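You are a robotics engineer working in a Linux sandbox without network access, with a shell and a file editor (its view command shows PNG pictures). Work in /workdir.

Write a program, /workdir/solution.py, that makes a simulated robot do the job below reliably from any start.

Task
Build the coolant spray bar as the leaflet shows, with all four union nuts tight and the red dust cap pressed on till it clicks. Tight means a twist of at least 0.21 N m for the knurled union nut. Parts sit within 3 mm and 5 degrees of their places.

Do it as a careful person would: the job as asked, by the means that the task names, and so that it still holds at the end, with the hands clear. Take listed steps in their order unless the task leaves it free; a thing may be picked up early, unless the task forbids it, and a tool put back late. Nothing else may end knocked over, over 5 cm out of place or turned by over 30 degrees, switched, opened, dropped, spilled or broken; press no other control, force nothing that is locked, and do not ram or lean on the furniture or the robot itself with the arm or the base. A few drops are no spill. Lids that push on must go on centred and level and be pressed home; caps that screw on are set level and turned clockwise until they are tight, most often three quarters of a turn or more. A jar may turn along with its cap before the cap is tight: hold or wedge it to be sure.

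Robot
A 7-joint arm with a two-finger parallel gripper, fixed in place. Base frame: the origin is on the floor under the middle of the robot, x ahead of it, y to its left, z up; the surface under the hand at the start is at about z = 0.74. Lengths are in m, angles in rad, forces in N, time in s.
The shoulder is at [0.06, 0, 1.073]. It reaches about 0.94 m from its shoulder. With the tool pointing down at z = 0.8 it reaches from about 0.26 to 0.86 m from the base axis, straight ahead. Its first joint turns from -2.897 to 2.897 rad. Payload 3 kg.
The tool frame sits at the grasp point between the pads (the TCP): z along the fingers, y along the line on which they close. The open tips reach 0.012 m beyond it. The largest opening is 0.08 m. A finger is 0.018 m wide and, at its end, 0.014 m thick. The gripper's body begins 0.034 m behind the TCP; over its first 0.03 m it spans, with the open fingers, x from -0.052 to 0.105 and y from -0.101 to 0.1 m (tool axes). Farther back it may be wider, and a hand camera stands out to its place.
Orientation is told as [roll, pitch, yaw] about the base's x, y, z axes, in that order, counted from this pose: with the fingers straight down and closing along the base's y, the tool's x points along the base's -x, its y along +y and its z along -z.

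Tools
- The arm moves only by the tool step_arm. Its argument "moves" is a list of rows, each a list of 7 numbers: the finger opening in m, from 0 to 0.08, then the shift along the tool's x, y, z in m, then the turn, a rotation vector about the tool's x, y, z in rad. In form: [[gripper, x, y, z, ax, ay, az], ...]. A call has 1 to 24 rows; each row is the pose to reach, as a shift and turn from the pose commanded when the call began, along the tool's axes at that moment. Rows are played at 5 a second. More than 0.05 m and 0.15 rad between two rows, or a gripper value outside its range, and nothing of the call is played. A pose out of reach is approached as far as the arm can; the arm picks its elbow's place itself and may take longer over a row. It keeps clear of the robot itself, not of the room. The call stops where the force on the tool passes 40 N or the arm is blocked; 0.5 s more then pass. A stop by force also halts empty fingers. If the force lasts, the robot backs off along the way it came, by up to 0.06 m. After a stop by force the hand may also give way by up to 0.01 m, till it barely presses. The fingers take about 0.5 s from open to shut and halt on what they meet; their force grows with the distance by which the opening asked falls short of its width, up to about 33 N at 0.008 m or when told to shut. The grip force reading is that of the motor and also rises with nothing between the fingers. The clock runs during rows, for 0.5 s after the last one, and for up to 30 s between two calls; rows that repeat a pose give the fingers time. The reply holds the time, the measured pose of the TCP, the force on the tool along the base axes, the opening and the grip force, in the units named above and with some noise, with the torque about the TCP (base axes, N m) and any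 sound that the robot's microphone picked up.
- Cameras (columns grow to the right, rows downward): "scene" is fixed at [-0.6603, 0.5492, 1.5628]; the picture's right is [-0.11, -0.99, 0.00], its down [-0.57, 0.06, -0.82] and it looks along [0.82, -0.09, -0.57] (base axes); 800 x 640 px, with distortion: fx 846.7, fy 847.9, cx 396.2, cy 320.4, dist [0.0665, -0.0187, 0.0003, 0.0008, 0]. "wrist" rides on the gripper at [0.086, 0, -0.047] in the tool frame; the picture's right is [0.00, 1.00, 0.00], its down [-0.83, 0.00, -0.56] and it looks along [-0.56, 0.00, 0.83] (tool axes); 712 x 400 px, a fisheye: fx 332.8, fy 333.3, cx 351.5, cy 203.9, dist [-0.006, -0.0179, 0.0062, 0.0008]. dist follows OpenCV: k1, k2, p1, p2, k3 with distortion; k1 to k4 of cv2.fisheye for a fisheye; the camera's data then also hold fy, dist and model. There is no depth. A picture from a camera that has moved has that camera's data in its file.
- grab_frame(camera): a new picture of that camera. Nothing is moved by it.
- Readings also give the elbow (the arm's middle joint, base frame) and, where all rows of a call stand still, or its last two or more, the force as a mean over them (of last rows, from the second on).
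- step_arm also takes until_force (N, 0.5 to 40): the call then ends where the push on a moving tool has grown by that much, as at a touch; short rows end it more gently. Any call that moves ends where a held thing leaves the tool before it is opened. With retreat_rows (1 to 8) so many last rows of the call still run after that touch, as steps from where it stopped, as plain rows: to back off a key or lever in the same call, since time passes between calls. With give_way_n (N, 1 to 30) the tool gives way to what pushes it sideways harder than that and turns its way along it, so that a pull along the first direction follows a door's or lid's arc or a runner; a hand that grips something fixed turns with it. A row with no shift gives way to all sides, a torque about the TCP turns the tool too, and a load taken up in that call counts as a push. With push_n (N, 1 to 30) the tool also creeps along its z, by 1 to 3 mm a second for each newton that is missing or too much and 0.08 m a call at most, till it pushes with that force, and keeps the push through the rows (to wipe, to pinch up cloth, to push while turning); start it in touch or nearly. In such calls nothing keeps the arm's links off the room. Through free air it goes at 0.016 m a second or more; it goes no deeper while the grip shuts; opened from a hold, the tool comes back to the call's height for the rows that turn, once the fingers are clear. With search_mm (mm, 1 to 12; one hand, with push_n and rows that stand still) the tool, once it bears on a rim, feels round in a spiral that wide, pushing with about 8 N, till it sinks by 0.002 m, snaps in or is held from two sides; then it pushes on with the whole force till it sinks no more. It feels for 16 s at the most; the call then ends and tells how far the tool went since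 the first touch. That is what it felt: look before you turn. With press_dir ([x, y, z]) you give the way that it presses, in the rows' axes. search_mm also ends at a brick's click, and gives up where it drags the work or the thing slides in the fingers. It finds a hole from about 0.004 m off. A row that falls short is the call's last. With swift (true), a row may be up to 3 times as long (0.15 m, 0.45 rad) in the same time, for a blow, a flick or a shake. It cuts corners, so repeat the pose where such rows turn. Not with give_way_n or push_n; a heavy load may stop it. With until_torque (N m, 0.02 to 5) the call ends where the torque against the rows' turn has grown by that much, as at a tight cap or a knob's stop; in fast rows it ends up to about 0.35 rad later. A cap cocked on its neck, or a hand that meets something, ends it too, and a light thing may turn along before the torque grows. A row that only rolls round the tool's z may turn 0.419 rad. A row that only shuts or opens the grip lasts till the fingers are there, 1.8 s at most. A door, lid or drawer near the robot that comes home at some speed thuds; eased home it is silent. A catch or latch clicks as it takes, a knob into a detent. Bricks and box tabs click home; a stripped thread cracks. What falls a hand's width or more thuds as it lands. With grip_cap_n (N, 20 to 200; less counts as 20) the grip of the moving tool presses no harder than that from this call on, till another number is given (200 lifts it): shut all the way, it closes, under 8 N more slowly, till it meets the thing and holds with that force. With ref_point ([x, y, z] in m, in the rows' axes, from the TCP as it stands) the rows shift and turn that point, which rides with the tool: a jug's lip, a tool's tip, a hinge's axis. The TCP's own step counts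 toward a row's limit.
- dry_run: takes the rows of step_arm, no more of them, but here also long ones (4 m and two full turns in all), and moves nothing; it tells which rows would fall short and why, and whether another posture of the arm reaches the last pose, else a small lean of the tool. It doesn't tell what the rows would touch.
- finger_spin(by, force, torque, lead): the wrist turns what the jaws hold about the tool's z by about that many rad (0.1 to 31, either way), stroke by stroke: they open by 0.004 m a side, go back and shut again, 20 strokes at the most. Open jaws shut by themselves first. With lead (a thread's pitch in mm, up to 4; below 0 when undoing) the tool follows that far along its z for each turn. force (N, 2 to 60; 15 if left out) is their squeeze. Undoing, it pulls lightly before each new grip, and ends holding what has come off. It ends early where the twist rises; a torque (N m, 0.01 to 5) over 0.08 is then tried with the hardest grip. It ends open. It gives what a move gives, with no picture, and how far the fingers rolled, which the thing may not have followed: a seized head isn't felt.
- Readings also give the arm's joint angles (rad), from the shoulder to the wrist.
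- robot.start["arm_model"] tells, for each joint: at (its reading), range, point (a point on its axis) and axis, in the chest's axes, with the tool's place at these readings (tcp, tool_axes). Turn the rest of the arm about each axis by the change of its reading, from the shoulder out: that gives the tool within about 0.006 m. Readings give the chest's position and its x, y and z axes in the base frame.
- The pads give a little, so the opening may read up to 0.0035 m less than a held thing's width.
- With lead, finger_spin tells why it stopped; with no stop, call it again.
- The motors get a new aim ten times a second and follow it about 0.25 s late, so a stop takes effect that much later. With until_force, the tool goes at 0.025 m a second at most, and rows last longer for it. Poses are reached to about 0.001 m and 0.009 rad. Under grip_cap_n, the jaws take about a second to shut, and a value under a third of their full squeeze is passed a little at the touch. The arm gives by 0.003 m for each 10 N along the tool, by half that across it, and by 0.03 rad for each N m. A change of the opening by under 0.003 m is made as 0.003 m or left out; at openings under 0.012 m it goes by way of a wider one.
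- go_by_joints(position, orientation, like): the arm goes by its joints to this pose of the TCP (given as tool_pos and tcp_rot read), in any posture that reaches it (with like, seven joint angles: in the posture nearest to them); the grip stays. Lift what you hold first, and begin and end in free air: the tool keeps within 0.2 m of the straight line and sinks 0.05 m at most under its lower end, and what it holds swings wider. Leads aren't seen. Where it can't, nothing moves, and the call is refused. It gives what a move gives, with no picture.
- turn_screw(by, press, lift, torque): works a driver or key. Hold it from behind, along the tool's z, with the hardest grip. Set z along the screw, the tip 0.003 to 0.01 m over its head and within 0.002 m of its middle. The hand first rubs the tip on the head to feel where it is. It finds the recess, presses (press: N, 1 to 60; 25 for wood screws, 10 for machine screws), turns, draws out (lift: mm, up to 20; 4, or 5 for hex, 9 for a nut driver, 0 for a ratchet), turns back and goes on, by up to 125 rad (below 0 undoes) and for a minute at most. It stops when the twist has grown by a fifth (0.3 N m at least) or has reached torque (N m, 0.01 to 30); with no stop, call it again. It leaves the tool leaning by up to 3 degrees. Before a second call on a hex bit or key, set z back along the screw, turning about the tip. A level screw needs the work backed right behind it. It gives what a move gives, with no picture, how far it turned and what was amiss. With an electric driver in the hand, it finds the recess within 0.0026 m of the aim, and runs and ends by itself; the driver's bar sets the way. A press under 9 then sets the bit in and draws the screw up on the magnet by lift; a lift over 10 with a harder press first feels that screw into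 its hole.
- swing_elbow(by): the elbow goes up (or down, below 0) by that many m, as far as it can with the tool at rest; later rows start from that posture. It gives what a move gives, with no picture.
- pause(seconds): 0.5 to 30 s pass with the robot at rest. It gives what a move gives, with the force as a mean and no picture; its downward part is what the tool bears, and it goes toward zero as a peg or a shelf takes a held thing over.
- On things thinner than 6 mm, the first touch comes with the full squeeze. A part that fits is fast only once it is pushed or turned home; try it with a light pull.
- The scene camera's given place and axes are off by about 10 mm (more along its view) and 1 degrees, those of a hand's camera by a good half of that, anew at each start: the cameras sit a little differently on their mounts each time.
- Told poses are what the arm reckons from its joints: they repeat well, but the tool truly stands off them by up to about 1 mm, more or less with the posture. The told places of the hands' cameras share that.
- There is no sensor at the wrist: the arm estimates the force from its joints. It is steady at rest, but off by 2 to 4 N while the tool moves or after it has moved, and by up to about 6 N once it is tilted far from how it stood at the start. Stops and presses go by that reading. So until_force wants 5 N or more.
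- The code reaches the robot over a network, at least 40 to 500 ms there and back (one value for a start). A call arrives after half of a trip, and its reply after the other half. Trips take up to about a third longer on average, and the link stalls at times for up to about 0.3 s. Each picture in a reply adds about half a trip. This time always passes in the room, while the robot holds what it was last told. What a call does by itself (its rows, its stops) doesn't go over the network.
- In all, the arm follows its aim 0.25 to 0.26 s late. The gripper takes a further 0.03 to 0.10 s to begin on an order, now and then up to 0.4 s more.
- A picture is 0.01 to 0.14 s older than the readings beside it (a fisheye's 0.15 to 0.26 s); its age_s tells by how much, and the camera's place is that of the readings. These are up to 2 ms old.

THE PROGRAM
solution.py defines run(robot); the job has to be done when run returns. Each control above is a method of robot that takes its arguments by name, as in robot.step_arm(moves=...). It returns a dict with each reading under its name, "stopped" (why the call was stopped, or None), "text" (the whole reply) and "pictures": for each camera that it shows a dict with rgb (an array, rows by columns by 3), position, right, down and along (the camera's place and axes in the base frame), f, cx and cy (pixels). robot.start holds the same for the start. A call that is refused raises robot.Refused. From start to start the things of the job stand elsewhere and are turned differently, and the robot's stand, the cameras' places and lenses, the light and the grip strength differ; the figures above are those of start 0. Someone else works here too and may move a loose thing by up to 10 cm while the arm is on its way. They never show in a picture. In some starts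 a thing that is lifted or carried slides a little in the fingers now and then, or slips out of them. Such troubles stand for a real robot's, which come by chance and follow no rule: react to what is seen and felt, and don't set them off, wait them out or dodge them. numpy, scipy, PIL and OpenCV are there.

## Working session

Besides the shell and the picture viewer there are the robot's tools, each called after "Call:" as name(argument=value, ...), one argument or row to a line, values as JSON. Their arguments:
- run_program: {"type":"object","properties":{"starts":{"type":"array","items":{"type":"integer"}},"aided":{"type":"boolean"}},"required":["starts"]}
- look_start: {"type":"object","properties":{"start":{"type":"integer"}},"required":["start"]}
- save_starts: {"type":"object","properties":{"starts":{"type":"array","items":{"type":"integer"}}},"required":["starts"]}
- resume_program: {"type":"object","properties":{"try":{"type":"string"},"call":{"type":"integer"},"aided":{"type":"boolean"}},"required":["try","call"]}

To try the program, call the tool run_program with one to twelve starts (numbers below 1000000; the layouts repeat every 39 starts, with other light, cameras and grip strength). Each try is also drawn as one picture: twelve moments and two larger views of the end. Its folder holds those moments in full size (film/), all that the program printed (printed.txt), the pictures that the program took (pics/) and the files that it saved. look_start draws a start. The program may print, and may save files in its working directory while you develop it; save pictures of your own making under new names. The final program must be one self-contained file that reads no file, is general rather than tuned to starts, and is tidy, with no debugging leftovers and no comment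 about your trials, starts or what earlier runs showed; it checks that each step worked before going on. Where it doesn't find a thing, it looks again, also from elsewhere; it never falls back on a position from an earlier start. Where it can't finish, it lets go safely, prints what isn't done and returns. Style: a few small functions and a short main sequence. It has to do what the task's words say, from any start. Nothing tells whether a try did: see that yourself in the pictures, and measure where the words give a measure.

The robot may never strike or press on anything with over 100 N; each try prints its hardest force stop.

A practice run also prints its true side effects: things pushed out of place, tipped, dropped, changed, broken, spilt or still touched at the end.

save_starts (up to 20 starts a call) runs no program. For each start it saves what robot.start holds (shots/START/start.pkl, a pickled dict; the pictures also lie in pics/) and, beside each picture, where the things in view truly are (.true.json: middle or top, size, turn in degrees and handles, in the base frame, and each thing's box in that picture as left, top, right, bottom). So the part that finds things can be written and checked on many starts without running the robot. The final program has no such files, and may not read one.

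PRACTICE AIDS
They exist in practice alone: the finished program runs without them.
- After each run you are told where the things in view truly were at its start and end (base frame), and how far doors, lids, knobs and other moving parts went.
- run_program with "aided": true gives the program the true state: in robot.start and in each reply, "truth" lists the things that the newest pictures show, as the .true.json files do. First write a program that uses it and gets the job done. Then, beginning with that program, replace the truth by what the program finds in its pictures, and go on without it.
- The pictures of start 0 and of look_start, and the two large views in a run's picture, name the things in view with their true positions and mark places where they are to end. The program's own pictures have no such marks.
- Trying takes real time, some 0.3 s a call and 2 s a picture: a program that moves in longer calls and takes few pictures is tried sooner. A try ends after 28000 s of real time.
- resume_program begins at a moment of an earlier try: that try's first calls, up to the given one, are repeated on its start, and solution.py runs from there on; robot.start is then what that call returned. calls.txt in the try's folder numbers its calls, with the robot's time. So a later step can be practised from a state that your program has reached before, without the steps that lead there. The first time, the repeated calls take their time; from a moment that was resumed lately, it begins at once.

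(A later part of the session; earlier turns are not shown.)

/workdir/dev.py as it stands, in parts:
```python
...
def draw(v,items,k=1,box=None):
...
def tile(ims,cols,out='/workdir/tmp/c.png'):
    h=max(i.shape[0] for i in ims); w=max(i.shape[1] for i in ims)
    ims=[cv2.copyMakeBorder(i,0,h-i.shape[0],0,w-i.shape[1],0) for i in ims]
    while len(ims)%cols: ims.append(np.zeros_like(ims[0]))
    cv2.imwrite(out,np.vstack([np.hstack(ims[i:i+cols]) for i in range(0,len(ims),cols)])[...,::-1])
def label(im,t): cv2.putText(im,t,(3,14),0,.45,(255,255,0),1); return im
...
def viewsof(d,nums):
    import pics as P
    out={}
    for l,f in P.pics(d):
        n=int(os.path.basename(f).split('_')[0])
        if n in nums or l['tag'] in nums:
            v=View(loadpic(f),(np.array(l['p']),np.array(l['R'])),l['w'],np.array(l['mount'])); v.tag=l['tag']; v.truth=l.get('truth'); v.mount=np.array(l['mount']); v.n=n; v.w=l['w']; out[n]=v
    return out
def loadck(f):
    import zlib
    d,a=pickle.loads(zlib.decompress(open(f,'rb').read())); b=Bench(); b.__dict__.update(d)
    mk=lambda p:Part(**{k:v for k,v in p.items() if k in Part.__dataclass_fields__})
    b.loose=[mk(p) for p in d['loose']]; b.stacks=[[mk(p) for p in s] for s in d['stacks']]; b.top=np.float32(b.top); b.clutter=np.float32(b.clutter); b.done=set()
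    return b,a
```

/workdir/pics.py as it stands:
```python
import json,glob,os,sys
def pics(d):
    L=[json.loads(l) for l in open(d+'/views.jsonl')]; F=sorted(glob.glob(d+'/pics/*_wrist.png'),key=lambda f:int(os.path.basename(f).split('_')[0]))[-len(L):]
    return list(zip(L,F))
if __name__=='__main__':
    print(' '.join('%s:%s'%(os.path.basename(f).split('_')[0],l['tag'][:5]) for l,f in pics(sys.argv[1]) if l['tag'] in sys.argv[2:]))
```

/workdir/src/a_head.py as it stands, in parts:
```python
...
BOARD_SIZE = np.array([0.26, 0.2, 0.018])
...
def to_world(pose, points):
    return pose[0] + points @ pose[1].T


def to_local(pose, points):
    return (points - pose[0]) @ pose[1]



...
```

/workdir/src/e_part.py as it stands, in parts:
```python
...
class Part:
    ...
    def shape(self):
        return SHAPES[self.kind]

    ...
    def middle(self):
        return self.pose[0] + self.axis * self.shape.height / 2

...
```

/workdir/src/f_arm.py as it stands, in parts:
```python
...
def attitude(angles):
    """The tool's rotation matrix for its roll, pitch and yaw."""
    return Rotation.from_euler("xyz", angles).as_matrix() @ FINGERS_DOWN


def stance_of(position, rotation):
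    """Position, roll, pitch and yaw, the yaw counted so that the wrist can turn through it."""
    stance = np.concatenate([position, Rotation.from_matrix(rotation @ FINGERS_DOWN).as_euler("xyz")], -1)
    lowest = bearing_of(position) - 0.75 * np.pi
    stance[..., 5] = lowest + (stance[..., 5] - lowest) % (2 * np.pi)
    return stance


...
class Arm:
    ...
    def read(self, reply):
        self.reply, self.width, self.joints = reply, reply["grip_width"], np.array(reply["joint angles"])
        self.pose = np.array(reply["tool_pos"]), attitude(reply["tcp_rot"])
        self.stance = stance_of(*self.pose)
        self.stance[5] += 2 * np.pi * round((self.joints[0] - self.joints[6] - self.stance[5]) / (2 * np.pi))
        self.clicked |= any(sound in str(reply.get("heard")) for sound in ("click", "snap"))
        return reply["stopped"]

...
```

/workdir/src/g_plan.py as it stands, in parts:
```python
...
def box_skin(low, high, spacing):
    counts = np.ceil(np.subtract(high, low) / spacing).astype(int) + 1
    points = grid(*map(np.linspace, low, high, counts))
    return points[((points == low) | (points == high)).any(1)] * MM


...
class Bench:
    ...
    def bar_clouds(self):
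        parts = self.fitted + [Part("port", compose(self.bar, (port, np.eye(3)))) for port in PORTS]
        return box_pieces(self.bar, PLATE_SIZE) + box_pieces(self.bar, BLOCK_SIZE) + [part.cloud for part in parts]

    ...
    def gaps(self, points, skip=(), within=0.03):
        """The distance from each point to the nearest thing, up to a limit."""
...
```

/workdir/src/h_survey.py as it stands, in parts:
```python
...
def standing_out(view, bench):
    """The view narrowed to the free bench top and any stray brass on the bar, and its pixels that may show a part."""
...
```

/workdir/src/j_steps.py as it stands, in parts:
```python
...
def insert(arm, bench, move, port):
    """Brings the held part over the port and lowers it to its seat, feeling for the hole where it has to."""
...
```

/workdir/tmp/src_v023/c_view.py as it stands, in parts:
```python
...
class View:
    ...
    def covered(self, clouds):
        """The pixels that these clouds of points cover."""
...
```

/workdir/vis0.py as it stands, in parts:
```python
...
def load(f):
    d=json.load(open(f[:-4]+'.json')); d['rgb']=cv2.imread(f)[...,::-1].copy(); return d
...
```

```bash
cd /workdir && cat > tmp/t23.py <<'E'
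import sys; sys.path.insert(0,'/workdir')
from dev import *
d='runs/042_start0'
b,a=loadck(d+'/ck_497.bin')
V=viewsof(d,[579,582,585,590,538,542])
ims=[]
for n,v in V.items():
    w,m=standing_out(v,b)
    im=np.clip(v.image,0,255).astype(np.uint8).copy()
    bar=v.covered(b.bar_clouds())
    im[(m&bar&w.clear)]=(255,0,255)
    ims.append(label(im,str(n)))
tile(ims,2)
E
python3 tmp/t23.py
```

```text
(no output)
```

View /workdir/tmp/c.png

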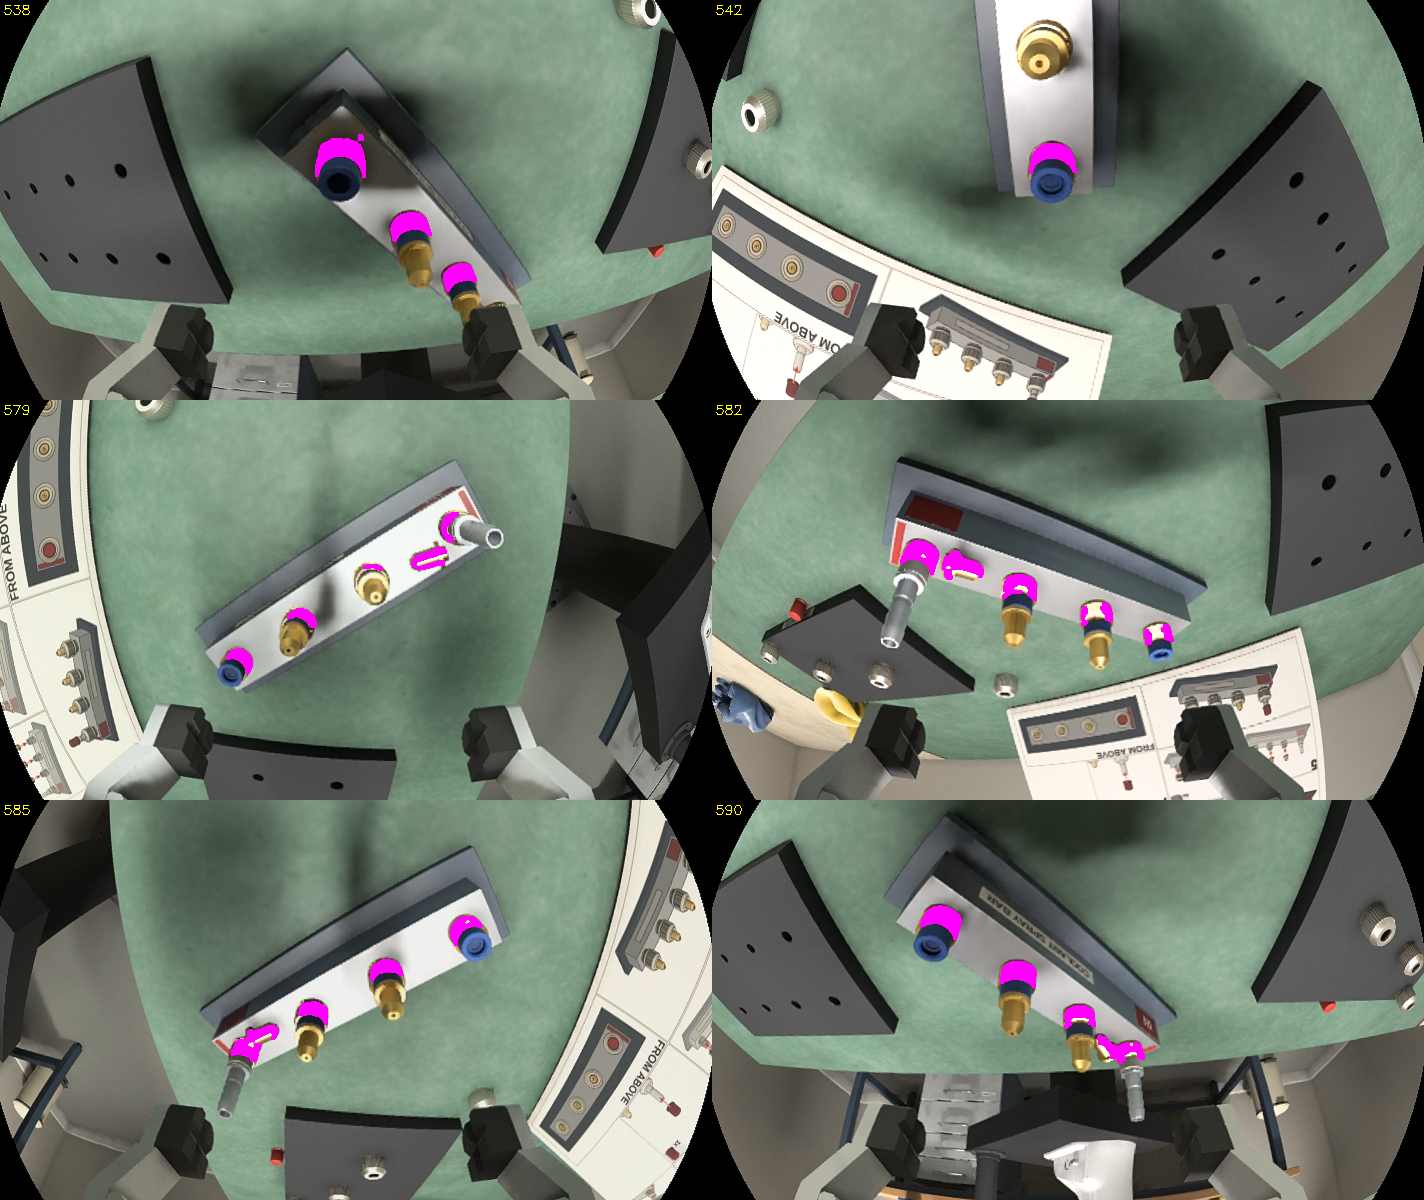

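```bash
cd /workdir && for d in runs/042_start*; do grep -n -B4 -A14 "left the" $d/log.txt | grep -v "posture\|elbow\|inspect.*\[\]" | cut -c1-260 | sed "s#^#$(basename $d | cut -c5-) #" | grep "PICK\|picked\|  > \|INSERT\|PUT_DOWN\|inspect" | head -8; done
```

```text
start11 186- 1536   picked [0.6, -21.7, 6.2] -168 t953.1 [0.5925, 0.5323, 0.7759] F[-1.6, 0.6, -1.2] w0.0422 []
start11 187- 1536 PUT_DOWN 953.1
start11 188: 1539   > t956.4 [0.4206, 0.569, 0.8232] F[-2.1, -0.5, 0.8] w0.0 ['stopped in row 14: the held thing left the tool; the commanded pose is now the measured one']
start11 319- 1898   picked [0.5, -0.6, 20.7] 0 t1353.1 [0.75, 0.3906, 0.7989] F[-1.9, -0.1, -0.7] w0.0288 []
start11 320- 1898 INSERT 1353.1
start11 321: 1900   > t1355.7 [0.5736, 0.4435, 0.8564] F[-1.6, 0.5, 0.7] w0.0 ['stopped in row 10: the held thing left the tool; the commanded pose is now the measured one']
start14 93- 1289   picked [0.1, 1.1, 25.9] 0 t674.3 [0.2149, 0.6112, 0.7858] F[0.2, 0.0, -2.4] w0.0169 []
start14 94- 1289 INSERT 674.3
start14 95: 1294   > t677.3 [0.4096, 0.5182, 0.8344] F[1.3, 0.4, -1.0] w0.0 ['stopped in row 12: the held thing left the tool; the commanded pose is now the measured one']
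start14 108- 1455 inspect [0.62  0.396] ['jet [643.5, 404.8, 790.2] t44 f0.43']
start14 122- 1694   picked [-0.4, 0.1, 26.2] 0 t964.9 [0.3598, 0.5417, 0.8037] F[-0.8, -1.2, -1.9] w0.0172 []
start14 123- 1694 INSERT 964.9
start14 124: 1696   > t967.1 [0.4555, 0.4962, 0.8337] F[-0.5, -1.3, -1.5] w0.0 ['stopped in row 8: the held thing left the tool; the commanded pose is now the measured one']
start14 135- 1797 inspect [0.636 0.456] ['jet [649.9, 405.1, 785.8] t0 f0.28']
start16 94- 1135   picked [6.9, 0.1, 0.5] -128 t654.8 [0.2947, 0.5577, 0.7767] F[2.0, 1.5, -0.7] w0.0169 []
start16 95- 1135 PUT_DOWN 654.8
start16 96: 1137   > t657.2 [0.3052, 0.5456, 0.8296] F[1.4, 1.7, 0.3] w0.0 ['stopped in row 9: the held thing left the tool; the commanded pose is now the measured one']
start16 109- 1245 inspect [0.512 0.388] ['jet [537.2, 372.3, 789.8] t51 f0.41']
```

```bash
cd /workdir && for d in runs/042_start*; do echo "== $d"; cat $d/printed.txt | cut -c1-150 | head -12; done; ls runs/042_start16 | head -30
```

```text
== runs/042_start0
port 3: the jet is not where it was
port 2: the jet is not seated
port 4: the jet is not where it was
port 4: the jet is not where it was
port 4: there is no jet that can be taken
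port 4: there is no jet that can be taken
port 4: the jet is not where it was
port 4: there is no jet that can be taken
not done: place the jet (port 4)
not done: place the nut (port 1)
not done: place the nut (port 2)
not done: place the nut (port 3)
== runs/042_start10
== runs/042_start11
port 2: the fingers missed the jet
port 2: the jet is not where it was
port 2: the jet is not where it was
port 3: the jet is not where it was
port 1: the tail is not seated
port 1: the arm was stopped: stopped in row 14: the held thing left the tool; the commanded pose is now the measured one
port 2: the arm was stopped: stopped in row 10: the held thing left the tool; the commanded pose is now the measured one
port 2: the fingers missed the nut
ABORT troubles
== runs/042_start13
port 1: there is no room to take hold of the bar
port 1: there is no room to take hold of the bar
port 1: there is no room to take hold of the bar
port 1: there is no room to take hold of the bar
port 1: there is no room to take hold of the bar
port 1: there is no room to take hold of the bar
not done: prepare the body (port 1)
not done: place the valve (port 1)
not done: place the strainer (port 2)
not done: place the strainer (port 3)
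not done: place the strainer (port 4)
not done: place the tail (port 1)
== runs/042_start14
port 1: the jet is not where it was
port 1: the jet is not where it was
port 3: the arm was stopped: stopped in row 12: the held thing left the tool; the commanded pose is now the measured one
port 3: the arm was stopped: stopped in row 8: the held thing left the tool; the commanded pose is now the measured one
port 4: the fingers missed the strainer
port 4: the fingers missed the strainer
port 4: the fingers missed the strainer
port 1: row 1 steps farther than a row can; nothing moved
ABORT troubles
== runs/042_start15
port 2: the jet is not where it was
port 3: the jet is not where it was
port 4: the nut is not where it was
port 4: the jet is not where it was
== runs/042_start16
port 4: the fingers missed the jet
port 4: the arm was stopped: stopped in row 9: the held thing left the tool; the commanded pose is now the measured one
port 4: there is no strainer that can be taken
port 4: there is no strainer that can be taken
port 4: there is no strainer that can be taken
port 4: there is no strainer that can be taken
not done: place the strainer (port 4)
not done: place the tail (port 1)
not done: place the jet (port 2)
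not done: place the jet (port 3)
not done: place the jet (port 4)
not done: place the nut (port 1)
== runs/042_start25
port 3: the jet is not where it was
== runs/042_start3
port 1: there is no clear way
port 1: there is no clear way
port 1: there is no clear way
port 1: there is no clear way
port 1: there is no clear way
port 1: there is no clear way
not done: tighten the nut (port 1)
not done: tighten the nut (port 2)
not done: tighten the nut (port 3)
not done: tighten the nut (port 4)
not done: place the cap (port 1)
not done: press the cap (port 1)
== runs/042_start4
port 3: the jet is not where it was
port 2: the nut is not where it was
== runs/042_start5
port 1: the tail is not seated
== runs/042_start8
port 2: the nut does not go in
bench.pkl
calls.txt
ck_1063.bin
ck_212.bin
ck_237.bin
ck_256.bin
ck_279.bin
ck_298.bin
ck_316.bin
ck_572.bin
ck_820.bin
fail.pkl
film
film.png
log.txt
pics
printed.txt
solution.py
views.jsonl
```

```bash
cd /workdir && sed -n 88,135p runs/042_start14/log.txt | grep -v "posture\|elbow" | cut -c1-200; echo ======; sed -n 88,112p runs/042_start16/log.txt | grep -v "posture\|elbow" | cut -c1-200; echo =====; sed -n 315,345p runs/042_start11/log.txt | grep -v "posture\|elbow" | cut -c1-200
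```

```text
 1277 CK 282 ('place', 'strainer', 2)
 1277 PICK strainer [214.7, 611.2, 751.0] t0 f0.61 -> port w17.0 pitch [0. 0.] t 659.4
 1283   refit strainer [215.1, 611.1, 751.0] t0 f0.66  TRUE [214.0, 612.0, 751.0] t0
 1285   lower 0.7740 left -0.1 t670.1 [0.2148, 0.6125, 0.7739] F[0.0, 1.1, -0.8] w0.0254 []
 1286   lower 0.7660 left -0.2 t671.6 [0.2153, 0.6121, 0.7658] F[-0.7, -0.3, -1.5] w0.0254 []
 1289   picked [0.1, 1.1, 25.9] 0 t674.3 [0.2149, 0.6112, 0.7858] F[0.2, 0.0, -2.4] w0.0169 []
 1289 INSERT 674.3
 1294   > t677.3 [0.4096, 0.5182, 0.8344] F[1.3, 0.4, -1.0] w0.0 ['stopped in row 12: the held thing left the tool; the commanded pose is now the measured one']
 1294   ! travel [0.4096, 0.5182, 0.8344, -0.002, -0.002, 2.647] [0.645, 0.405, 0.8316, 0.0, 0.0, 2.3562] 0.0
 1294   ! insert Trouble('the arm was stopped: stopped in row 12: the held thing left the tool; the commanded pose is now the measured one')
 1294 BACK_OFF 677.3
 1295   done back_off None
 1295 REVIEW 679.2
 1306 PERCH strainer [] last f0.00  TRUE [606.0, 447.0, 790.0] t0
 1306   done review None
 1306 CK 299 ('place', 'strainer', 2)
 1306 search
 1406 inspect [0.64  0.456] []
 1455 inspect [0.62  0.396] ['jet [643.5, 404.8, 790.2] t44 f0.43']
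 1518 inspect [0.604 0.484] []
 1588 inspect [0.696 0.392] ['jet [649.9, 405.1, 785.8] t0 f0.28']
 1635 inspect [0.68 0.36] ['jet [649.9, 405.1, 785.8] t0 f0.28']
 1667 inspect [0.532 0.496] ['strainer [515.9, 522.9, 748.2] t76 f0.45']
 1682 inspect [0.36  0.544] ['strainer [359.2, 542.0, 769.0] t0 f0.62']
 1684 PICK strainer [359.2, 542.0, 769.0] t0 f0.62 -> port w17.0 pitch [0. 0.] t 950.3
 1688   refit strainer [359.6, 542.1, 769.0] t0 f0.61  TRUE [358.0, 542.0, 769.0] t0
 1691   lower 0.7920 left -0.2 t960.7 [0.3598, 0.5423, 0.7918] F[0.3, 0.0, -0.4] w0.0252 []
 1691   lower 0.7840 left 0.3 t962.2 [0.3599, 0.5422, 0.7843] F[-0.3, -0.4, -0.5] w0.0252 []
 1694   picked [-0.4, 0.1, 26.2] 0 t964.9 [0.3598, 0.5417, 0.8037] F[-0.8, -1.2, -1.9] w0.0172 []
 1694 INSERT 964.9
 1696   > t967.1 [0.4555, 0.4962, 0.8337] F[-0.5, -1.3, -1.5] w0.0 ['stopped in row 8: the held thing left the tool; the commanded pose is now the measured one']
 1696   ! travel [0.4555, 0.4962, 0.8337, 0.003, 0.002, 3.1452] [0.645, 0.405, 0.8316, 0.0, 0.0, 3.1416] 0.0
 1696   ! insert Trouble('the arm was stopped: stopped in row 8: the held thing left the tool; the commanded pose is now the measured one')
 1696 BACK_OFF 967.1
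 1697   done back_off None
 1697 REVIEW 969.0
 1709 PERCH strainer [] last f0.00  TRUE [606.0, 447.0, 790.0] t0
 1709   done review None
 1709 CK 410 ('place', 'strainer', 2)
 1709 search
 1797 inspect [0.636 0.456] ['jet [649.9, 405.1, 785.8] t0 f0.28']
======
 1119   done review None
 1119 CK 298 ('place', 'strainer', 3)
 1120 PICK strainer [298.9, 558.8, 751.0] t180 f0.66 -> 0.74 w17.0 pitch [ 52. -28.] t 636.6
 1125   refit strainer [299.0, 559.4, 751.0] t180 f0.81  TRUE [298.0, 559.0, 751.0] t180
 1130   lower 0.7640 left -0.8 t650.5 [0.2951, 0.5582, 0.7632] F[1.8, 0.5, 3.0] w0.0255 []
 1131   lower 0.7560 left 1.0 t652.0 [0.2946, 0.5582, 0.757] F[1.8, 0.5, 2.9] w0.0255 []
 1135   picked [6.9, 0.1, 0.5] -128 t654.8 [0.2947, 0.5577, 0.7767] F[2.0, 1.5, -0.7] w0.0169 []
 1135 PUT_DOWN 654.8
 1137   > t657.2 [0.3052, 0.5456, 0.8296] F[1.4, 1.7, 0.3] w0.0 ['stopped in row 9: the held thing left the tool; the commanded pose is now the measured one']
 1137   ! travel [0.3052, 0.5456, 0.8296, -0.005, 0.597, 3.1782] [0.343, 0.5011, 0.8241, 0.0, -0.4887, 2.3727] 0.0
 1137   ! put_down Trouble('the arm was stopped: stopped in row 9: the held thing left the tool; the commanded pose is now the measured one')
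 1137 BACK_OFF 657.2
 1138   HEARD 310 step_arm ['heard: thud'] ['heard']
 1138   done back_off None
 1138 REVIEW 659.3
 1153 PERCH strainer [] last f0.00  TRUE [568.0, 421.0, 790.0] t0
 1153   done review None
 1153 CK 316 ('place', 'strainer', 3)
 1153 search
 1245 inspect [0.512 0.388] ['jet [537.2, 372.3, 789.8] t51 f0.41']
 1274 inspect [0.548 0.44 ] []
 1299 inspect [0.58  0.492] []
 1323 inspect [0.624 0.556] []
=====
 1887 PICK nut [750.7, 389.9, 769.5] t0 f0.64 -> port w29.0 pitch [0. 0.] t 1337.8
 1890   refit nut [750.2, 390.6, 769.5] t0 f0.65  TRUE [751.0, 389.0, 769.0] t0
 1894   lower 0.7870 left -0.1 t1349.1 [0.7496, 0.3907, 0.7869] F[-1.9, 1.1, 1.0] w0.0372 []
 1895   lower 0.7790 left -0.2 t1350.5 [0.7494, 0.3905, 0.7788] F[-0.8, 0.6, 1.5] w0.0372 []
 1898   picked [0.5, -0.6, 20.7] 0 t1353.1 [0.75, 0.3906, 0.7989] F[-1.9, -0.1, -0.7] w0.0288 []
 1898 INSERT 1353.1
 1900   > t1355.7 [0.5736, 0.4435, 0.8564] F[-1.6, 0.5, 0.7] w0.0 ['stopped in row 10: the held thing left the tool; the commanded pose is now the measured one']
 1900   ! travel [0.5736, 0.4435, 0.8564, -0.002, 0.002, 2.355] [0.5689, 0.4452, 0.8577, 0.0, 0.0, 2.3562] 0.0
 1900   ! insert Trouble('the arm was stopped: stopped in row 10: the held thing left the tool; the commanded pose is now the measured one')
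 1900 BACK_OFF 1355.7
 1901   done back_off None
 1901 REVIEW 1356.9
 1918 PERCH nut [] last f0.18  TRUE [508.0, 427.0, 801.0] t0
 1918 IS_SEATED 1366.0
 1922   port [-0.5, 1.2, -0.1]
 1922   seated jet  [0.0, -0.0, 0.1] f0.72  TRUE [569.0, 445.0, 810.0] t0
 1922   done is_seated True
 1922   done review None
 1922 CK 723 ('place', 'nut', 1)
 1922 IS_SEATED 1371.9
 1924   port [-0.6, 1.2, -0.0]
 1924   seated jet  [0.1, 0.0, 0.1] f0.72  TRUE [569.0, 445.0, 810.0] t0
 1924   done is_seated True
 1924 search
 1995 inspect [0.58  0.444] []
 2013 inspect [0.6   0.484] ['jet [619.4, 464.9, 790.9] t180 f0.41']
 2044 inspect [0.636 0.456] ['nut [636.2, 404.3, 755.0] t90 f0.43']
 2076 inspect [0.524 0.424] []
 2098 inspect [0.708 0.48 ] []
```

View /workdir/shots/16/pics/000_scene.png

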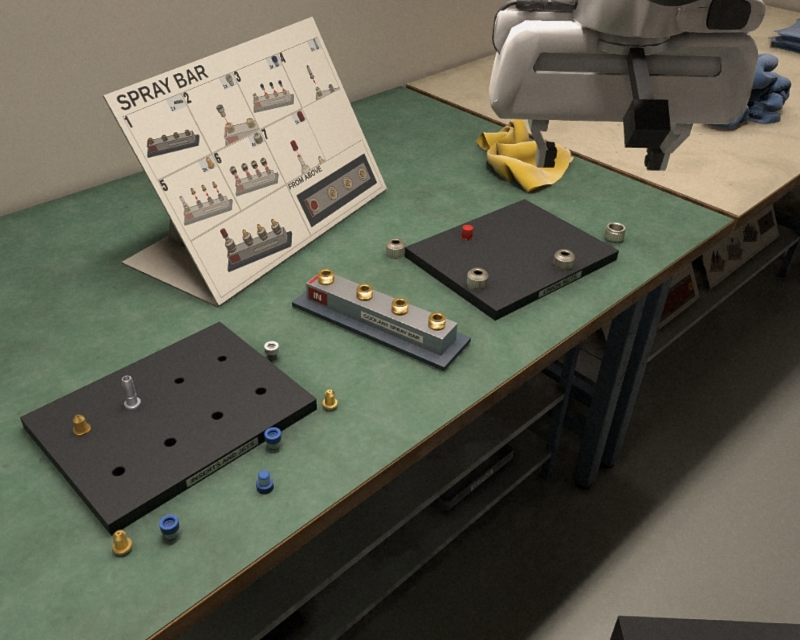

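```bash
cd /workdir && grep -n "posture\|PICK\|  ! \|elbow" runs/042_start14/log.txt | cut -c1-250 | tail -48; python3 -c "
import pickle,numpy as np
s=pickle.load(open('shots/14/start.pkl','rb')); print(np.array(s['arm_model']['range']).T)"; grep -c posture runs/042_*/log.txt
```

```text
4:  110   elbow [ 1.44  0.77 -0.72  1.95  0.42  0.3   0.55] [ 0.87  0.59 -0.19  1.93 -0.6   0.34  1.26] [ 1.1 -0.5  0.4] 2.0
7:  137   elbow [ 0.66 -0.45  0.65  2.5   0.31  1.03 -0.24] [ 0.81 -0.41  0.52  2.5   0.23  1.01 -0.18] [0.1 0.1 0.9] 1.1
8:  175   elbow [ 0.93  0.4   0.49  1.64 -0.2   1.15  0.13] [ 0.93  0.4   0.49  1.64 -0.2   1.15  0.13] [ 0.2 -0.1 -0.1] 0.9
9:  187   elbow [ 0.63  0.79  0.75  1.84 -0.72  0.81 -1.73] [ 0.94  0.65  0.41  1.87 -0.37  0.7  -1.93] [0.2 0.  0.2] 1.3
28: 1032 PICK jet [567.1, 490.7, 799.2] t102 f0.29 -> 0.74 w18.0 pitch [0. 0.] t 474.9
31: 1070   ! pick Trouble('the jet is not where it was')
37: 1087 PICK jet [550.3, 488.1, 803.8] t180 f0.28 -> 0.74 w18.0 pitch [0. 0.] t 513.0
40: 1148   ! pick Trouble('the jet is not where it was')
46: 1158 PICK valve [330.3, 503.6, 748.2] t76 f0.56 -> 0.758 w19.5 pitch [0. 0.] t 545.8
56: 1194 PICK valve [388.9, 536.1, 766.2] t76 f0.57 -> port w17.0 pitch [-12.  64.] t 584.8
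57: 1199   elbow [ 1.57  0.65 -0.51  1.96  0.19  0.56  1.23] [ 1.47  0.62 -0.4   1.96  0.05  0.56  1.32] [ 0.2 -0.3  0.3] 1.1
73: 1239 PICK strainer [343.6, 597.1, 756.0] t0 f0.69 -> port w17.0 pitch [0. 0.] t 626.6
89: 1277 PICK strainer [214.7, 611.2, 751.0] t0 f0.61 -> port w17.0 pitch [0. 0.] t 659.4
96: 1294   ! travel [0.4096, 0.5182, 0.8344, -0.002, -0.002, 2.647] [0.645, 0.405, 0.8316, 0.0, 0.0, 2.3562] 0.0
97: 1294   ! insert Trouble('the arm was stopped: stopped in row 12: the held thing left the tool; the commanded pose is now the measured one')
105: 1309   elbow [ 0.58 -0.44 -0.59  2.51 -0.29  1.02  0.23] [ 0.44 -0.41 -0.47  2.51 -0.22  1.01  0.18] [0.1 0.1 0. ] 1.1
107: 1416   elbow [ 1.    0.73 -0.46  1.64  0.4   0.87  1.43] [ 0.88  0.69 -0.31  1.64  0.26  0.85  1.5 ] [ 0.1 -0.1  0. ] 1.2
109: 1474   elbow [ 0.37  0.86  0.48  1.41 -0.44  0.98 -2.19] [ 0.49  0.82  0.31  1.41 -0.28  0.95 -2.27] [0.7 0.2 0. ] 1.1
111: 1542   elbow [ 0.87  0.98 -0.46  1.27  0.46  1.    1.38] [ 0.82  0.96 -0.38  1.28  0.37  0.98  1.42] [-0.2  0.2  0.1] 1.1
114: 1644   elbow [ 1.3   0.74 -0.46  1.78  0.02  0.6   1.29] [ 1.21  0.71 -0.36  1.78 -0.11  0.6   1.37] [-0.2  0.2  0. ] 1.1
116: 1679   elbow [ 0.44  0.67  0.67  1.91 -0.58  0.77 -1.71] [ 0.7   0.57  0.39  1.93 -0.32  0.7  -1.87] [ 0.2 -0.2  0. ] 1.3
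118: 1684 PICK strainer [359.2, 542.0, 769.0] t0 f0.62 -> port w17.0 pitch [0. 0.] t 950.3
125: 1696   ! travel [0.4555, 0.4962, 0.8337, 0.003, 0.002, 3.1452] [0.645, 0.405, 0.8316, 0.0, 0.0, 3.1416] 0.0
126: 1696   ! insert Trouble('the arm was stopped: stopped in row 8: the held thing left the tool; the commanded pose is now the measured one')
134: 1713   elbow [ 0.54 -0.43 -0.56  2.5  -0.26  1.03  0.22] [ 0.35 -0.39 -0.38  2.51 -0.17  1.01  0.14] [0.1 0.1 0. ] 1.2
137: 1843   elbow [ 0.34  0.94  0.53  1.38 -0.52  0.97 -2.5 ] [ 0.62  0.86  0.15  1.4  -0.14  0.9  -2.69] [-0.2  0.4 -0.3] 1.4
138: 1851   elbow [ 1.17  0.97 -0.61  1.37  0.61  0.99  1.48] [ 0.74  0.85 -0.02  1.4   0.02  0.89  1.77] [0.  0.  0.1] 1.7
140: 1887   elbow [ 0.15  1.02  0.6   1.28 -0.6   1.03 -1.95] [ 0.3   0.95  0.37  1.29 -0.36  0.97 -2.05] [ 0.3  0.  -0.1] 1.2
144: 1950   elbow [ 0.36  0.67  0.66  1.9  -0.57  0.77 -1.8 ] [ 0.63  0.58  0.37  1.92 -0.3   0.7  -1.96] [0.  0.1 0.4] 1.3
146: 1953 PICK strainer [408.1, 518.2, 769.0] t0 f0.59 -> port w17.0 pitch [0. 0.] t 1211.4
162: 1985 PICK strainer [516.0, 523.1, 748.2] t76 f0.50 -> 0.758 w17.0 pitch [24. 24.] t 1242.0
166: 2004   elbow [ 0.43  0.83  0.5   1.59 -0.5   0.85 -3.05] [ 0.52  0.8   0.39  1.6  -0.38  0.82 -3.12] [ 0.4 -0.1  0. ] 1.1
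168: 2013   ! pick Trouble('the fingers missed the strainer')
174: 2018 PICK strainer [516.1, 523.1, 748.2] t76 f0.48 -> 0.758 w17.0 pitch [24. 24.] t 1279.2
179: 2047   ! pick Trouble('the fingers missed the strainer')
185: 2053 PICK strainer [516.2, 523.1, 748.2] t76 f0.48 -> 0.758 w17.0 pitch [24. 24.] t 1317.3
190: 2079   ! pick Trouble('the fingers missed the strainer')
196: 2083 PICK strainer [516.0, 523.4, 748.2] t76 f0.50 -> 0.758 w17.0 pitch [20. 20.] t 1355.5
204: 2114   elbow [ 1.39  0.65 -0.48  1.84  0.41  0.76  1.38] [ 1.26  0.62 -0.34  1.85  0.29  0.73  1.45] [ 0.7 -0.1 -0.4] 1.2
207: 2122 PICK strainer [436.9, 518.6, 766.2] t76 f0.51 -> port w17.0 pitch [ 28. -48.] t 1400.8
213: 2138   elbow [-0.17  0.92  0.77  1.79  0.75  0.19 -1.8 ] [ 0.12  0.78  0.43  1.74  1.2   0.38 -2.04] [0.1 0.3 0.1] 1.4
224: 2153 PICK tail [283.2, 537.9, 747.7] t96 f0.58 -> port w11.0 pitch [-24.  72.] t 1436.0
225: 2155   posture 19 [ 0.28  0.53  0.82  0.   -0.42  0.84] err [-0.5 -0.5 -0.7] q [ 1.23  0.66  0.14  1.81  2.37 -0.41 -1.98] plan [ 1.52  0.49 -0.37  2.33 -0.4  -0.05  0.79]
227: 2159   posture 1 [ 0.28  0.53  0.82 -0.   -0.42  0.84] err [-0.2  0.1  0.1] q [ 1.23  0.66  0.14  1.81  2.37 -0.4  -1.97] plan [ 1.53  0.49 -0.38  2.34 -0.38 -0.06  0.77]
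232: 2166   ! insert Refused('row 1 steps farther than a row can; nothing moved')
235: 2168   posture 7 [0.28 0.5  0.83 0.   0.   1.05] err [21.1 21.4 38.6] q [ 1.09  0.63  0.14  1.66  2.86 -0.57 -2.68] plan [ 1.17  0.4  -0.    2.23  0.    0.52  0.12]
238: 2178   posture 7 [0.3  0.53 0.83 0.   0.   1.05] err [-3.2 -3.8  3.3] q [ 1.08  0.73  0.16  1.61  2.85 -0.56 -2.7 ] plan [ 1.14  0.48 -0.    2.1   0.    0.56  0.1 ]
239: 2181   posture 18 [0.3  0.53 0.83 0.   0.   2.79] err [-1.  -4.3  1.8] q [ 1.    0.74  0.24  1.61  2.82 -0.57 -2.82] plan [ 1.15  0.48 -0.    2.11  0.    0.56 -1.65]
[[-2.86234 -1.72788 -2.86234  0.10472 -2.86234 -0.57596 -3.64774]
 [ 2.86234  1.72788  2.86234  3.03687  2.86234  3.12414  2.07694]]
runs/042_start0/log.txt:1
runs/042_start10/log.txt:0
runs/042_start11/log.txt:1
runs/042_start13/log.txt:2
runs/042_start14/log.txt:6
runs/042_start15/log.txt:1
runs/042_start16/log.txt:3
runs/042_start25/log.txt:1
runs/042_start3/log.txt:0
runs/042_start4/log.txt:2
runs/042_start5/log.txt:3
runs/042_start8/log.txt:2
```

```bash
cd /workdir && tail -12 runs/042_start14/calls.txt | cut -c1-300; grep -h posture runs/042_start{0,3,4,5,8,10,11,13,15,16,25}/log.txt | cut -c1-230 | head -30
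```

```text
641 1458.2 s step_arm
642 1463.7 s step_arm
643 1464.8 s step_arm
644 1466.8 s step_arm
645 1468.0 s step_arm
646 1470.7 s step_arm
647 1472.5 s step_arm
648 1473.6 s pause
649 1473.8 s grab_frame
650 1475.2 s step_arm
651 1476.3 s pause
652 1476.5 s grab_frame
 1364   posture 13 [ 0.16  0.58  0.82  0.   -0.49  0.8 ] err [0.4 0.8 1.5] q [ 2.16  0.64 -0.64  2.28  0.35 -0.    0.52] plan [ 1.5   0.49 -0.16  2.17 -1.21  0.19  1.74]
  100   posture 21 [ 0.35  0.42  0.86 -0.   -0.45  1.4 ] err [-0.3 -0.4  0.3] q [ 0.13  0.39  0.65  2.55 -0.63 -0.09 -0.07] plan [ 0.94  0.27  0.15  2.42  1.37  0.1  -1.67]
 1777   posture 13 [ 0.24  0.39  0.83 -0.   -0.3   0.35] err [ 0.   0.2 -0.1] q [ 2.18  0.29 -0.93  2.74 -0.04  0.04  0.99] plan [ 1.13  0.17 -0.06  2.64 -1.07  0.21  1.76]
 1268   posture 15 [ 0.66  0.46  0.89  0.   -0.3  -0.35] err [-0.2  0.2  0.2] q [ 1.35  1.06 -0.92  1.4   0.64  0.89  0.77] plan [ 0.72  0.79 -0.02  1.42 -0.34  0.81  1.28]
 1605   posture 41 [ 0.48  0.48  0.83  0.   -0.3  -0.35] err [ 0.1 -0.5  0.3] q [ 1.81  0.94 -0.96  1.91  0.73  0.67  0.87] plan [ 0.91  0.58 -0.02  1.92 -0.5   0.6   1.66]
 1964   posture 32 [ 0.67  0.45  0.84  0.   -0.91  1.31] err [-0.5 -0.9 -0.9] q [-0.17  1.14  0.92  1.74  0.13  0.01 -1.3 ] plan [ 0.5   0.81  0.13  1.6   1.55  0.48 -2.12]
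  103   posture 24 [ 0.55  0.47  0.86  0.   -0.45 -0.35] err [-0.3  0.2 -0. ] q [ 1.61  0.87 -0.86  1.84  0.35  0.56  1.06] plan [ 0.84  0.62 -0.02  1.81 -0.69  0.65  1.71]
 2011   posture 32 [ 0.66  0.51  0.86  0.   -0.66  1.57] err [ 0.1 -0.1  1. ] q [ 0.03  1.08  0.8   1.48 -0.18  0.46 -1.05] plan [ 0.6   0.86  0.07  1.42  0.89  0.63 -1.62]
 1823   posture 27 [ 0.68  0.47  0.84  0.   -0.94  1.57] err [-0.8  1.1 -0.3] q [-0.1   1.17  0.88  1.54  0.34  0.37 -1.65] plan [ 0.5   0.9   0.06  1.45  1.35  0.75 -2.08]
   50   posture 18 [ 0.5   0.6   1.01  0.    0.15 -0.35] err [ 1.4 -1.  -3.2] q [ 0.91  0.74 -0.03  1.13  0.17  1.33  1.19] plan [ 0.9   0.73 -0.    1.13  0.15  1.32  1.2 ]
  997   posture 11 [ 0.78  0.47  0.87  0.   -0.3   0.  ] err [  5.2 -10.   -0.8] q [ 0.65  1.4  -0.24  0.39  0.06  1.12  0.62] plan [ 0.62  1.34 -0.03  0.49 -0.16  1.07  0.68]
   81   posture 26 [ 0.45  0.34  0.85  0.   -0.45  1.05] err [-0.6  1.  -0.9] q [ 0.22  0.35  0.63  2.46  1.08 -0.09 -1.37] plan [ 0.08  0.35  0.6   2.58  0.06 -0.14 -0.5 ]
 2276   posture 22 [ 0.48 -0.06  1.05  0.    0.   -0.14] err [0.3 1.4 1.6] q [ 0.78 -0.56 -0.86  2.48 -0.47  1.1   0.38] plan [-0.14 -0.36 -0.    2.51  0.    0.99 -0.  ]
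 2521   posture 18 [0.59 0.45 0.92 0.   0.3  0.  ] err [ 3.1  0.7 -0.5] q [0.63 0.77 0.04 1.29 0.16 1.33 0.61] plan [ 0.66  0.76 -0.    1.3   0.19  1.33  0.59]
 3512   posture 33 [0.67 0.53 0.83 0.   0.   2.44] err [-0.5 -1.7 -0.2] q [ 0.7   1.34  0.06  0.5  -0.06  1.3  -0.08] plan [ 0.72  1.36 -0.    0.47  0.    1.31 -1.72]
  103   posture 28 [ 0.56  0.46  0.85  0.   -0.45 -0.35] err [ 0.1  0.4 -0.2] q [ 1.6   0.91 -0.88  1.82  0.42  0.56  0.99] plan [ 0.81  0.62 -0.03  1.8  -0.69  0.64  1.69]
```

```bash
cd /workdir && sed -n 162,206p runs/042_start14/log.txt | grep -v "posture\|elbow\|BACK\|done\|REVIEW\|CK" | sed 's/stopped in row.*changed by as much as was asked.*/TOUCH/' | cut -c1-170; echo; grep -B6 "missed" runs/042_start11/log.txt runs/042_start16/log.txt | grep "PICK\|refit\|lower\|missed"| sed 's/stopped in row.*changed by as much as was asked.*/TOUCH/' | cut -c1-200; python3 pics.py runs/042_start14 pick
```

```text
 1990   refit strainer [516.3, 523.0, 748.2] t76 f0.61  TRUE [515.0, 524.0, 748.0] t76
 1995   lower 0.7637 left -0.4 t1258.3 [0.5195, 0.5193, 0.7633] F[1.3, -0.4, -1.6] w0.0252 []
 1996   lower 0.7557 left 2.4 t1259.8 [0.5197, 0.5196, 0.7581] F[-2.7, -1.7, 2.4] w0.025 []
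 2013 inspect [0.516  0.5231] ['strainer [516.1, 523.1, 748.2] t76 f0.48']
 2013   ! pick Trouble('the fingers missed the strainer')
 2023   refit strainer [516.4, 523.0, 748.2] t76 f0.65  TRUE [515.0, 524.0, 748.0] t76
 2028   lower 0.7637 left 0.3 t1295.4 [0.52, 0.5186, 0.764] F[-0.3, -0.1, -0.7] w0.0246 []
 2031   lower 0.7557 left 2.6 t1298.4 [0.5198, 0.5186, 0.7583] F[-0.6, -1.7, 5.3] w0.0243 []
 2047 inspect [0.5161 0.5231] ['strainer [516.2, 523.1, 748.2] t76 f0.48']
 2047   ! pick Trouble('the fingers missed the strainer')
 2058   refit strainer [516.4, 523.0, 748.2] t76 f0.65  TRUE [515.0, 524.0, 748.0] t76
 2063   lower 0.7637 left 0.0 t1335.0 [0.5199, 0.5187, 0.7637] F[0.1, -0.5, -0.1] w0.0248 []
 2064   lower 0.7557 left 2.3 t1336.7 [0.5203, 0.5193, 0.758] F[-0.2, -0.3, 5.1] w0.0248 []
 2079 inspect [0.5162 0.5231] ['strainer [516.0, 523.4, 748.2] t76 f0.50']
 2079   ! pick Trouble('the fingers missed the strainer')
 2089   refit strainer [516.6, 522.9, 748.2] t76 f0.66  TRUE [515.0, 524.0, 748.0] t76
 2093   lower 0.7634 left -0.3 t1369.9 [0.5196, 0.519, 0.7631] F[0.9, -0.8, -0.7] w0.0244 []
 2094   lower 0.7554 left 0.3 t1371.3 [0.5199, 0.5192, 0.7557] F[0.1, -0.6, -0.6] w0.0244 []
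 2097   picked [-18.1, 0.3, 4.2] 96 t1374.0 [0.5195, 0.5193, 0.7752] F[0.0, -0.9, -1.3] w0.0172 []
 2097 PUT_DOWN 1374.0
 2109   lower 0.7823 left -0.5 t1384.8 [0.4329, 0.5235, 0.7818] F[0.4, 0.2, 0.2] w0.0172 []
 2110   lower 0.7743 left -0.0 t1386.2 [0.4329, 0.5234, 0.7743] F[0.6, 0.2, -0.8] w0.0172 []
 2122 inspect [0.4364 0.5196] ['strainer [436.9, 518.6, 766.2] t76 f0.51']

runs/042_start11/log.txt-  858 PICK jet [572.8, 445.1, 800.3] t102 f0.29 -> 0.74 w18.0 pitch [0. 0.] t 477.0
runs/042_start11/log.txt-  864   refit jet [571.6, 444.3, 800.3] t102 f0.23  TRUE [284.0, 618.0, 752.0] t0
runs/042_start11/log.txt-  868   lower 0.8140 left 0.7 t490.7 [0.5727, 0.4449, 0.8147] F[-1.5, -0.5, 1.6] w0.0262 []
runs/042_start11/log.txt-  869   lower 0.8060 left -0.4 t492.3 [0.5722, 0.4453, 0.8056] F[-1.2, 1.1, -0.1] w0.0262 []
runs/042_start11/log.txt:  946   ! pick Trouble('the fingers missed the jet')
runs/042_start11/log.txt- 2142 PICK nut [636.2, 404.3, 755.0] t90 f0.43 -> port w29.0 pitch [ 44. -46.] t 1589.3
runs/042_start11/log.txt- 2148   refit nut [636.0, 404.3, 755.0] t90 f0.51  TRUE [636.0, 404.0, 755.0] t90
runs/042_start11/log.txt- 2151   lower 0.7655 left -0.6 t1604.7 [0.6394, 0.3925, 0.7649] F[-3.0, 2.5, -0.1] w0.0368 []
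runs/042_start11/log.txt- 2153   lower 0.7575 left 2.5 t1607.3 [0.6393, 0.3929, 0.76] F[-6.1, 4.5, 4.4] w0.0368 []
runs/042_start11/log.txt: 2169   ! pick Trouble('the fingers missed the nut')
runs/042_start16/log.txt- 1065 PICK jet [542.2, 374.0, 799.4] t102 f0.28 -> 0.74 w18.0 pitch [0. 0.] t 592.6
runs/042_start16/log.txt- 1071   refit jet [541.3, 373.1, 799.4] t102 f0.23  TRUE [424.0, 501.0, 752.0] t0
runs/042_start16/log.txt- 1074   lower 0.8131 left -0.3 t605.6 [0.5416, 0.3741, 0.8128] F[2.7, 0.3, 0.5] w0.026 []
runs/042_start16/log.txt- 1075   lower 0.8051 left 0.1 t607.1 [0.5413, 0.3737, 0.8052] F[1.3, 0.3, 1.3] w0.026 []
runs/042_start16/log.txt: 1111   ! pick Trouble('the fingers missed the jet')
234:pick 245:pick 256:pick 278:pick 303:pick 326:pick 442:pick 559:pick 581:pick 602:pick 621:pick 641:pick 663:pick 687:pick
```

```bash
cd /workdir && cat tmp/t20.py | head -40; grep -n "^ *[0-9]* CK" runs/042_start14/log.txt | tail -5;  grep -n "^ *[0-9]* CK" runs/042_start11/log.txt | tail -3
```

```text
exec(open('/workdir/dev.py').read())
def report(b,stance,opening,skipnear,extra=()):
    b.loose+=list(extra)
    skip=[p for p in b.loose if np.linalg.norm(p.middle[:2]-skipnear)<.015]
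    P=hand_points(stance[None],opening,())[0]; L=to_local((stance[:3],attitude(stance[3:])),P)
    k=P[:,2].argmin(); print('bench',(P[k,2]-BENCH)*1e3,L[k]*1e3, 'hand',(P[:len(HAND_SKIN),2].min()-BENCH)*1e3)
    for k,(pose,size) in enumerate(b.solids(skip)):
        d=distance_to(np.float32(P),pose,size)
        if d.min()<.008: print(k,np.round(size,3),np.round(d.min()*1e3,1),(L[d.argmin()]*1e3).round(),P[d.argmin()])
    for p in skip:
        print('part',p.middle,p.axis, to_local((stance[:3],attitude(stance[3:])),p.middle)*1e3)
    print(place_of(b.bar))
b,a=loadck('runs/042_start14/ck_546.bin'); report(b,np.array([.5198,.5186,.7583,0,.419,2.236]),.0245,[.516,.523])
report(b,np.array([.5199,.5192,.7557,0,.349,2.236]),.0245,[.516,.523])
b,a=loadck('runs/042_start11/ck_723.bin'); report(b,np.array([.6393,.3929,.76,0,.768,-1.29]),.0368,[.636,.404])
print('--- start 3')
b=unpickle('runs/042_start3') ; D=pickle.load(open('runs/042_start3/fail.pkl','rb')); b,a=loadck('runs/042_start3/ck_497.bin'); arm=FakeArm(3)
for z in(.849,.88,.95):
    s=np.array([0.5184,0.4146,z,-0.002,-0.943,0.0]); g=np.array([0.6026,0.572,max(z,.8431),0.0,0.0,2.0071])
    R=rows_through([s,g]); gap,room=room_for(arm,b,R,.037); print((gap*1e3).round(),room.round(2))
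print('--- start 14')
b,a=loadck('runs/042_start14/ck_629.bin'); arm=FakeArm(14)
161: 1982 CK 526 ('place', 'strainer', 3)
173: 2016 CK 546 ('place', 'strainer', 3)
184: 2049 CK 565 ('place', 'strainer', 3)
195: 2082 CK 584 ('place', 'strainer', 3)
223: 2153 CK 629 ('place', 'tail', 0)
286: 1837 CK 668 ('place', 'nut', 0)
308: 1880 CK 697 ('place', 'nut', 1)
333: 1922 CK 723 ('place', 'nut', 1)
```

```bash
cd /workdir && cat > tmp/t24.py <<'E'
exec(open('/workdir/dev.py').read())
def rep(b,stance,skipnear):
    skip=[p for p in b.loose if np.linalg.norm(p.middle[:2]-skipnear)<.015]
    L=box_skin((-52,-60,-106),(-33,60,-40),4); P=to_world((stance[:3],attitude(stance[3:])),L)
    d=b.gaps(P,skip); k=np.argsort(d)[:1]; print((d[k]*1e3).round(1),(L[k]*1e3).round(),P[k], (L[d<0.0005]*1e3).round().min(0) if (d<.0005).any() else '', (L[d<0.0005]*1e3).round().max(0) if (d<.0005).any() else '')
b,a=loadck('runs/042_start14/ck_546.bin'); rep(b,np.array([.5198,.5186,.7583,0,.419,2.236]),[.516,.523]); rep(b,np.array([.5199,.5192,.7557,0,.349,2.236]),[.516,.523])
b,a=loadck('runs/042_start11/ck_723.bin'); rep(b,np.array([.6393,.3929,.76,0,.768,-1.29]),[.636,.404]); rep(b,np.array([.6393,.3929,.76,0,.768,1.85]),[.636,.404])
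V=viewsof('runs/042_start14',[581]); V.update(viewsof('runs/042_start11',['pick'])); ks=[581,max(V)]
print([(k,stance_of(*V[k].tool)) for k in ks])
tile([draw(V[k],[]) for k in ks],2)
E
python3 tmp/t24.py
```

```text
[-4.7] [[-52.  -4. -40.]] [[0.4836 0.5712 0.7737]] [-52. -12. -44.] [-41.   4. -40.]
[-2.8] [[-52.  -8. -40.]] [[0.4876 0.5733 0.7755]] [-52. -12. -40.] [-44.   4. -40.]
[-5.4] [[-52.  48. -40.]] [[0.7035 0.3436 0.7526]] [-52. -44. -63.] [-44.  60. -40.]
[-17.8] [[-48.  60. -48.]] [[0.5629 0.4416 0.7609]] [-52. -60. -83.] [-33.  60. -40.]
[(581, array([ 0.5191,  0.5193,  0.8237, -0.002 ,  0.419 ,  2.211 ])), (881, array([ 0.6389,  0.3921,  0.823 , -0.005 ,  0.768 , -1.29  ]))]
```

View /workdir/tmp/c.png

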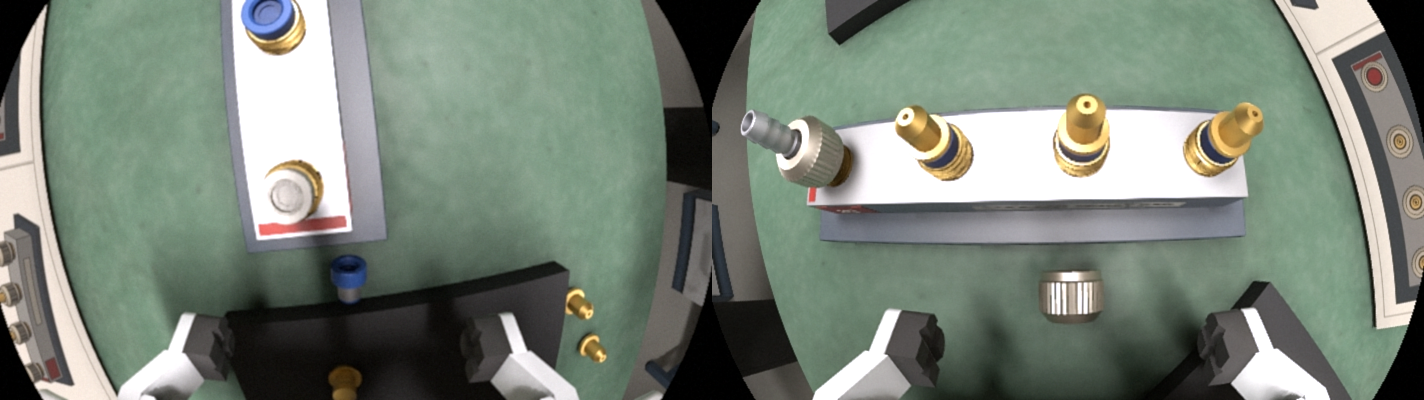

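```bash
cd /workdir && cat > tmp/t24.py <<'E'
exec(open('/workdir/dev.py').read())
b,a=loadck('runs/042_start14/ck_546.bin')
j=min((p for p in b.loose if p.kind=='jet'),key=lambda p:np.linalg.norm(p.middle[:2]-[.4836,.5712])); print(j.middle,j.sunk)
for st in ([.5198,.5186,.7583,0,.419,2.211],[.5199,.5192,.7557,0,.349,2.211]):
    st=np.array(st); L=to_local((st[:3],attitude(st[3:])),j.cloud)*1e3
    top=L[j.shape.rims[0][:,2]>.024]; print('tip',top.min(0).round(1),top.max(0).round(1), top[top[:,0].argmax()].round(1))
b,a=loadck('runs/042_start11/ck_723.bin'); st=np.array([.6393,.3929,.76,0,.768,-1.29])
for B in b.boards:
    P=to_world(B,box_skin(-BOARD_SIZE*[500,500,-1000],BOARD_SIZE*[500,500,1000],3)); L=to_local((st[:3],attitude(st[3:])),P)*1e3
    k=(L[:,0]>-56)&(L[:,2]<-30)&(abs(L[:,1])<105)
    if k.any():
        for z in range(-30,-75,-5):
            m=k&(abs(L[:,2]-z)<2.5)
            if m.any(): print(z,L[m][:,0].max().round(1),L[m][:,1].min().round(),L[m][:,1].max().round())
E
python3 tmp/t24.py
```

```text
[0.485  0.5689 0.7662] 0.004
tip [-50.5  -5.3 -44.4] [-44.8   1.  -41.9] [-44.8  -2.1 -41.9]
tip [-52.2  -4.8 -43.1] [-46.3   1.4 -41. ] [-46.3  -1.6 -41. ]
-30 -34.3 39.0 104.0
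-35 -36.6 30.0 104.0
-40 -41.8 24.0 104.0
-45 -46.9 17.0 104.0
-50 -52.1 11.0 104.0
```

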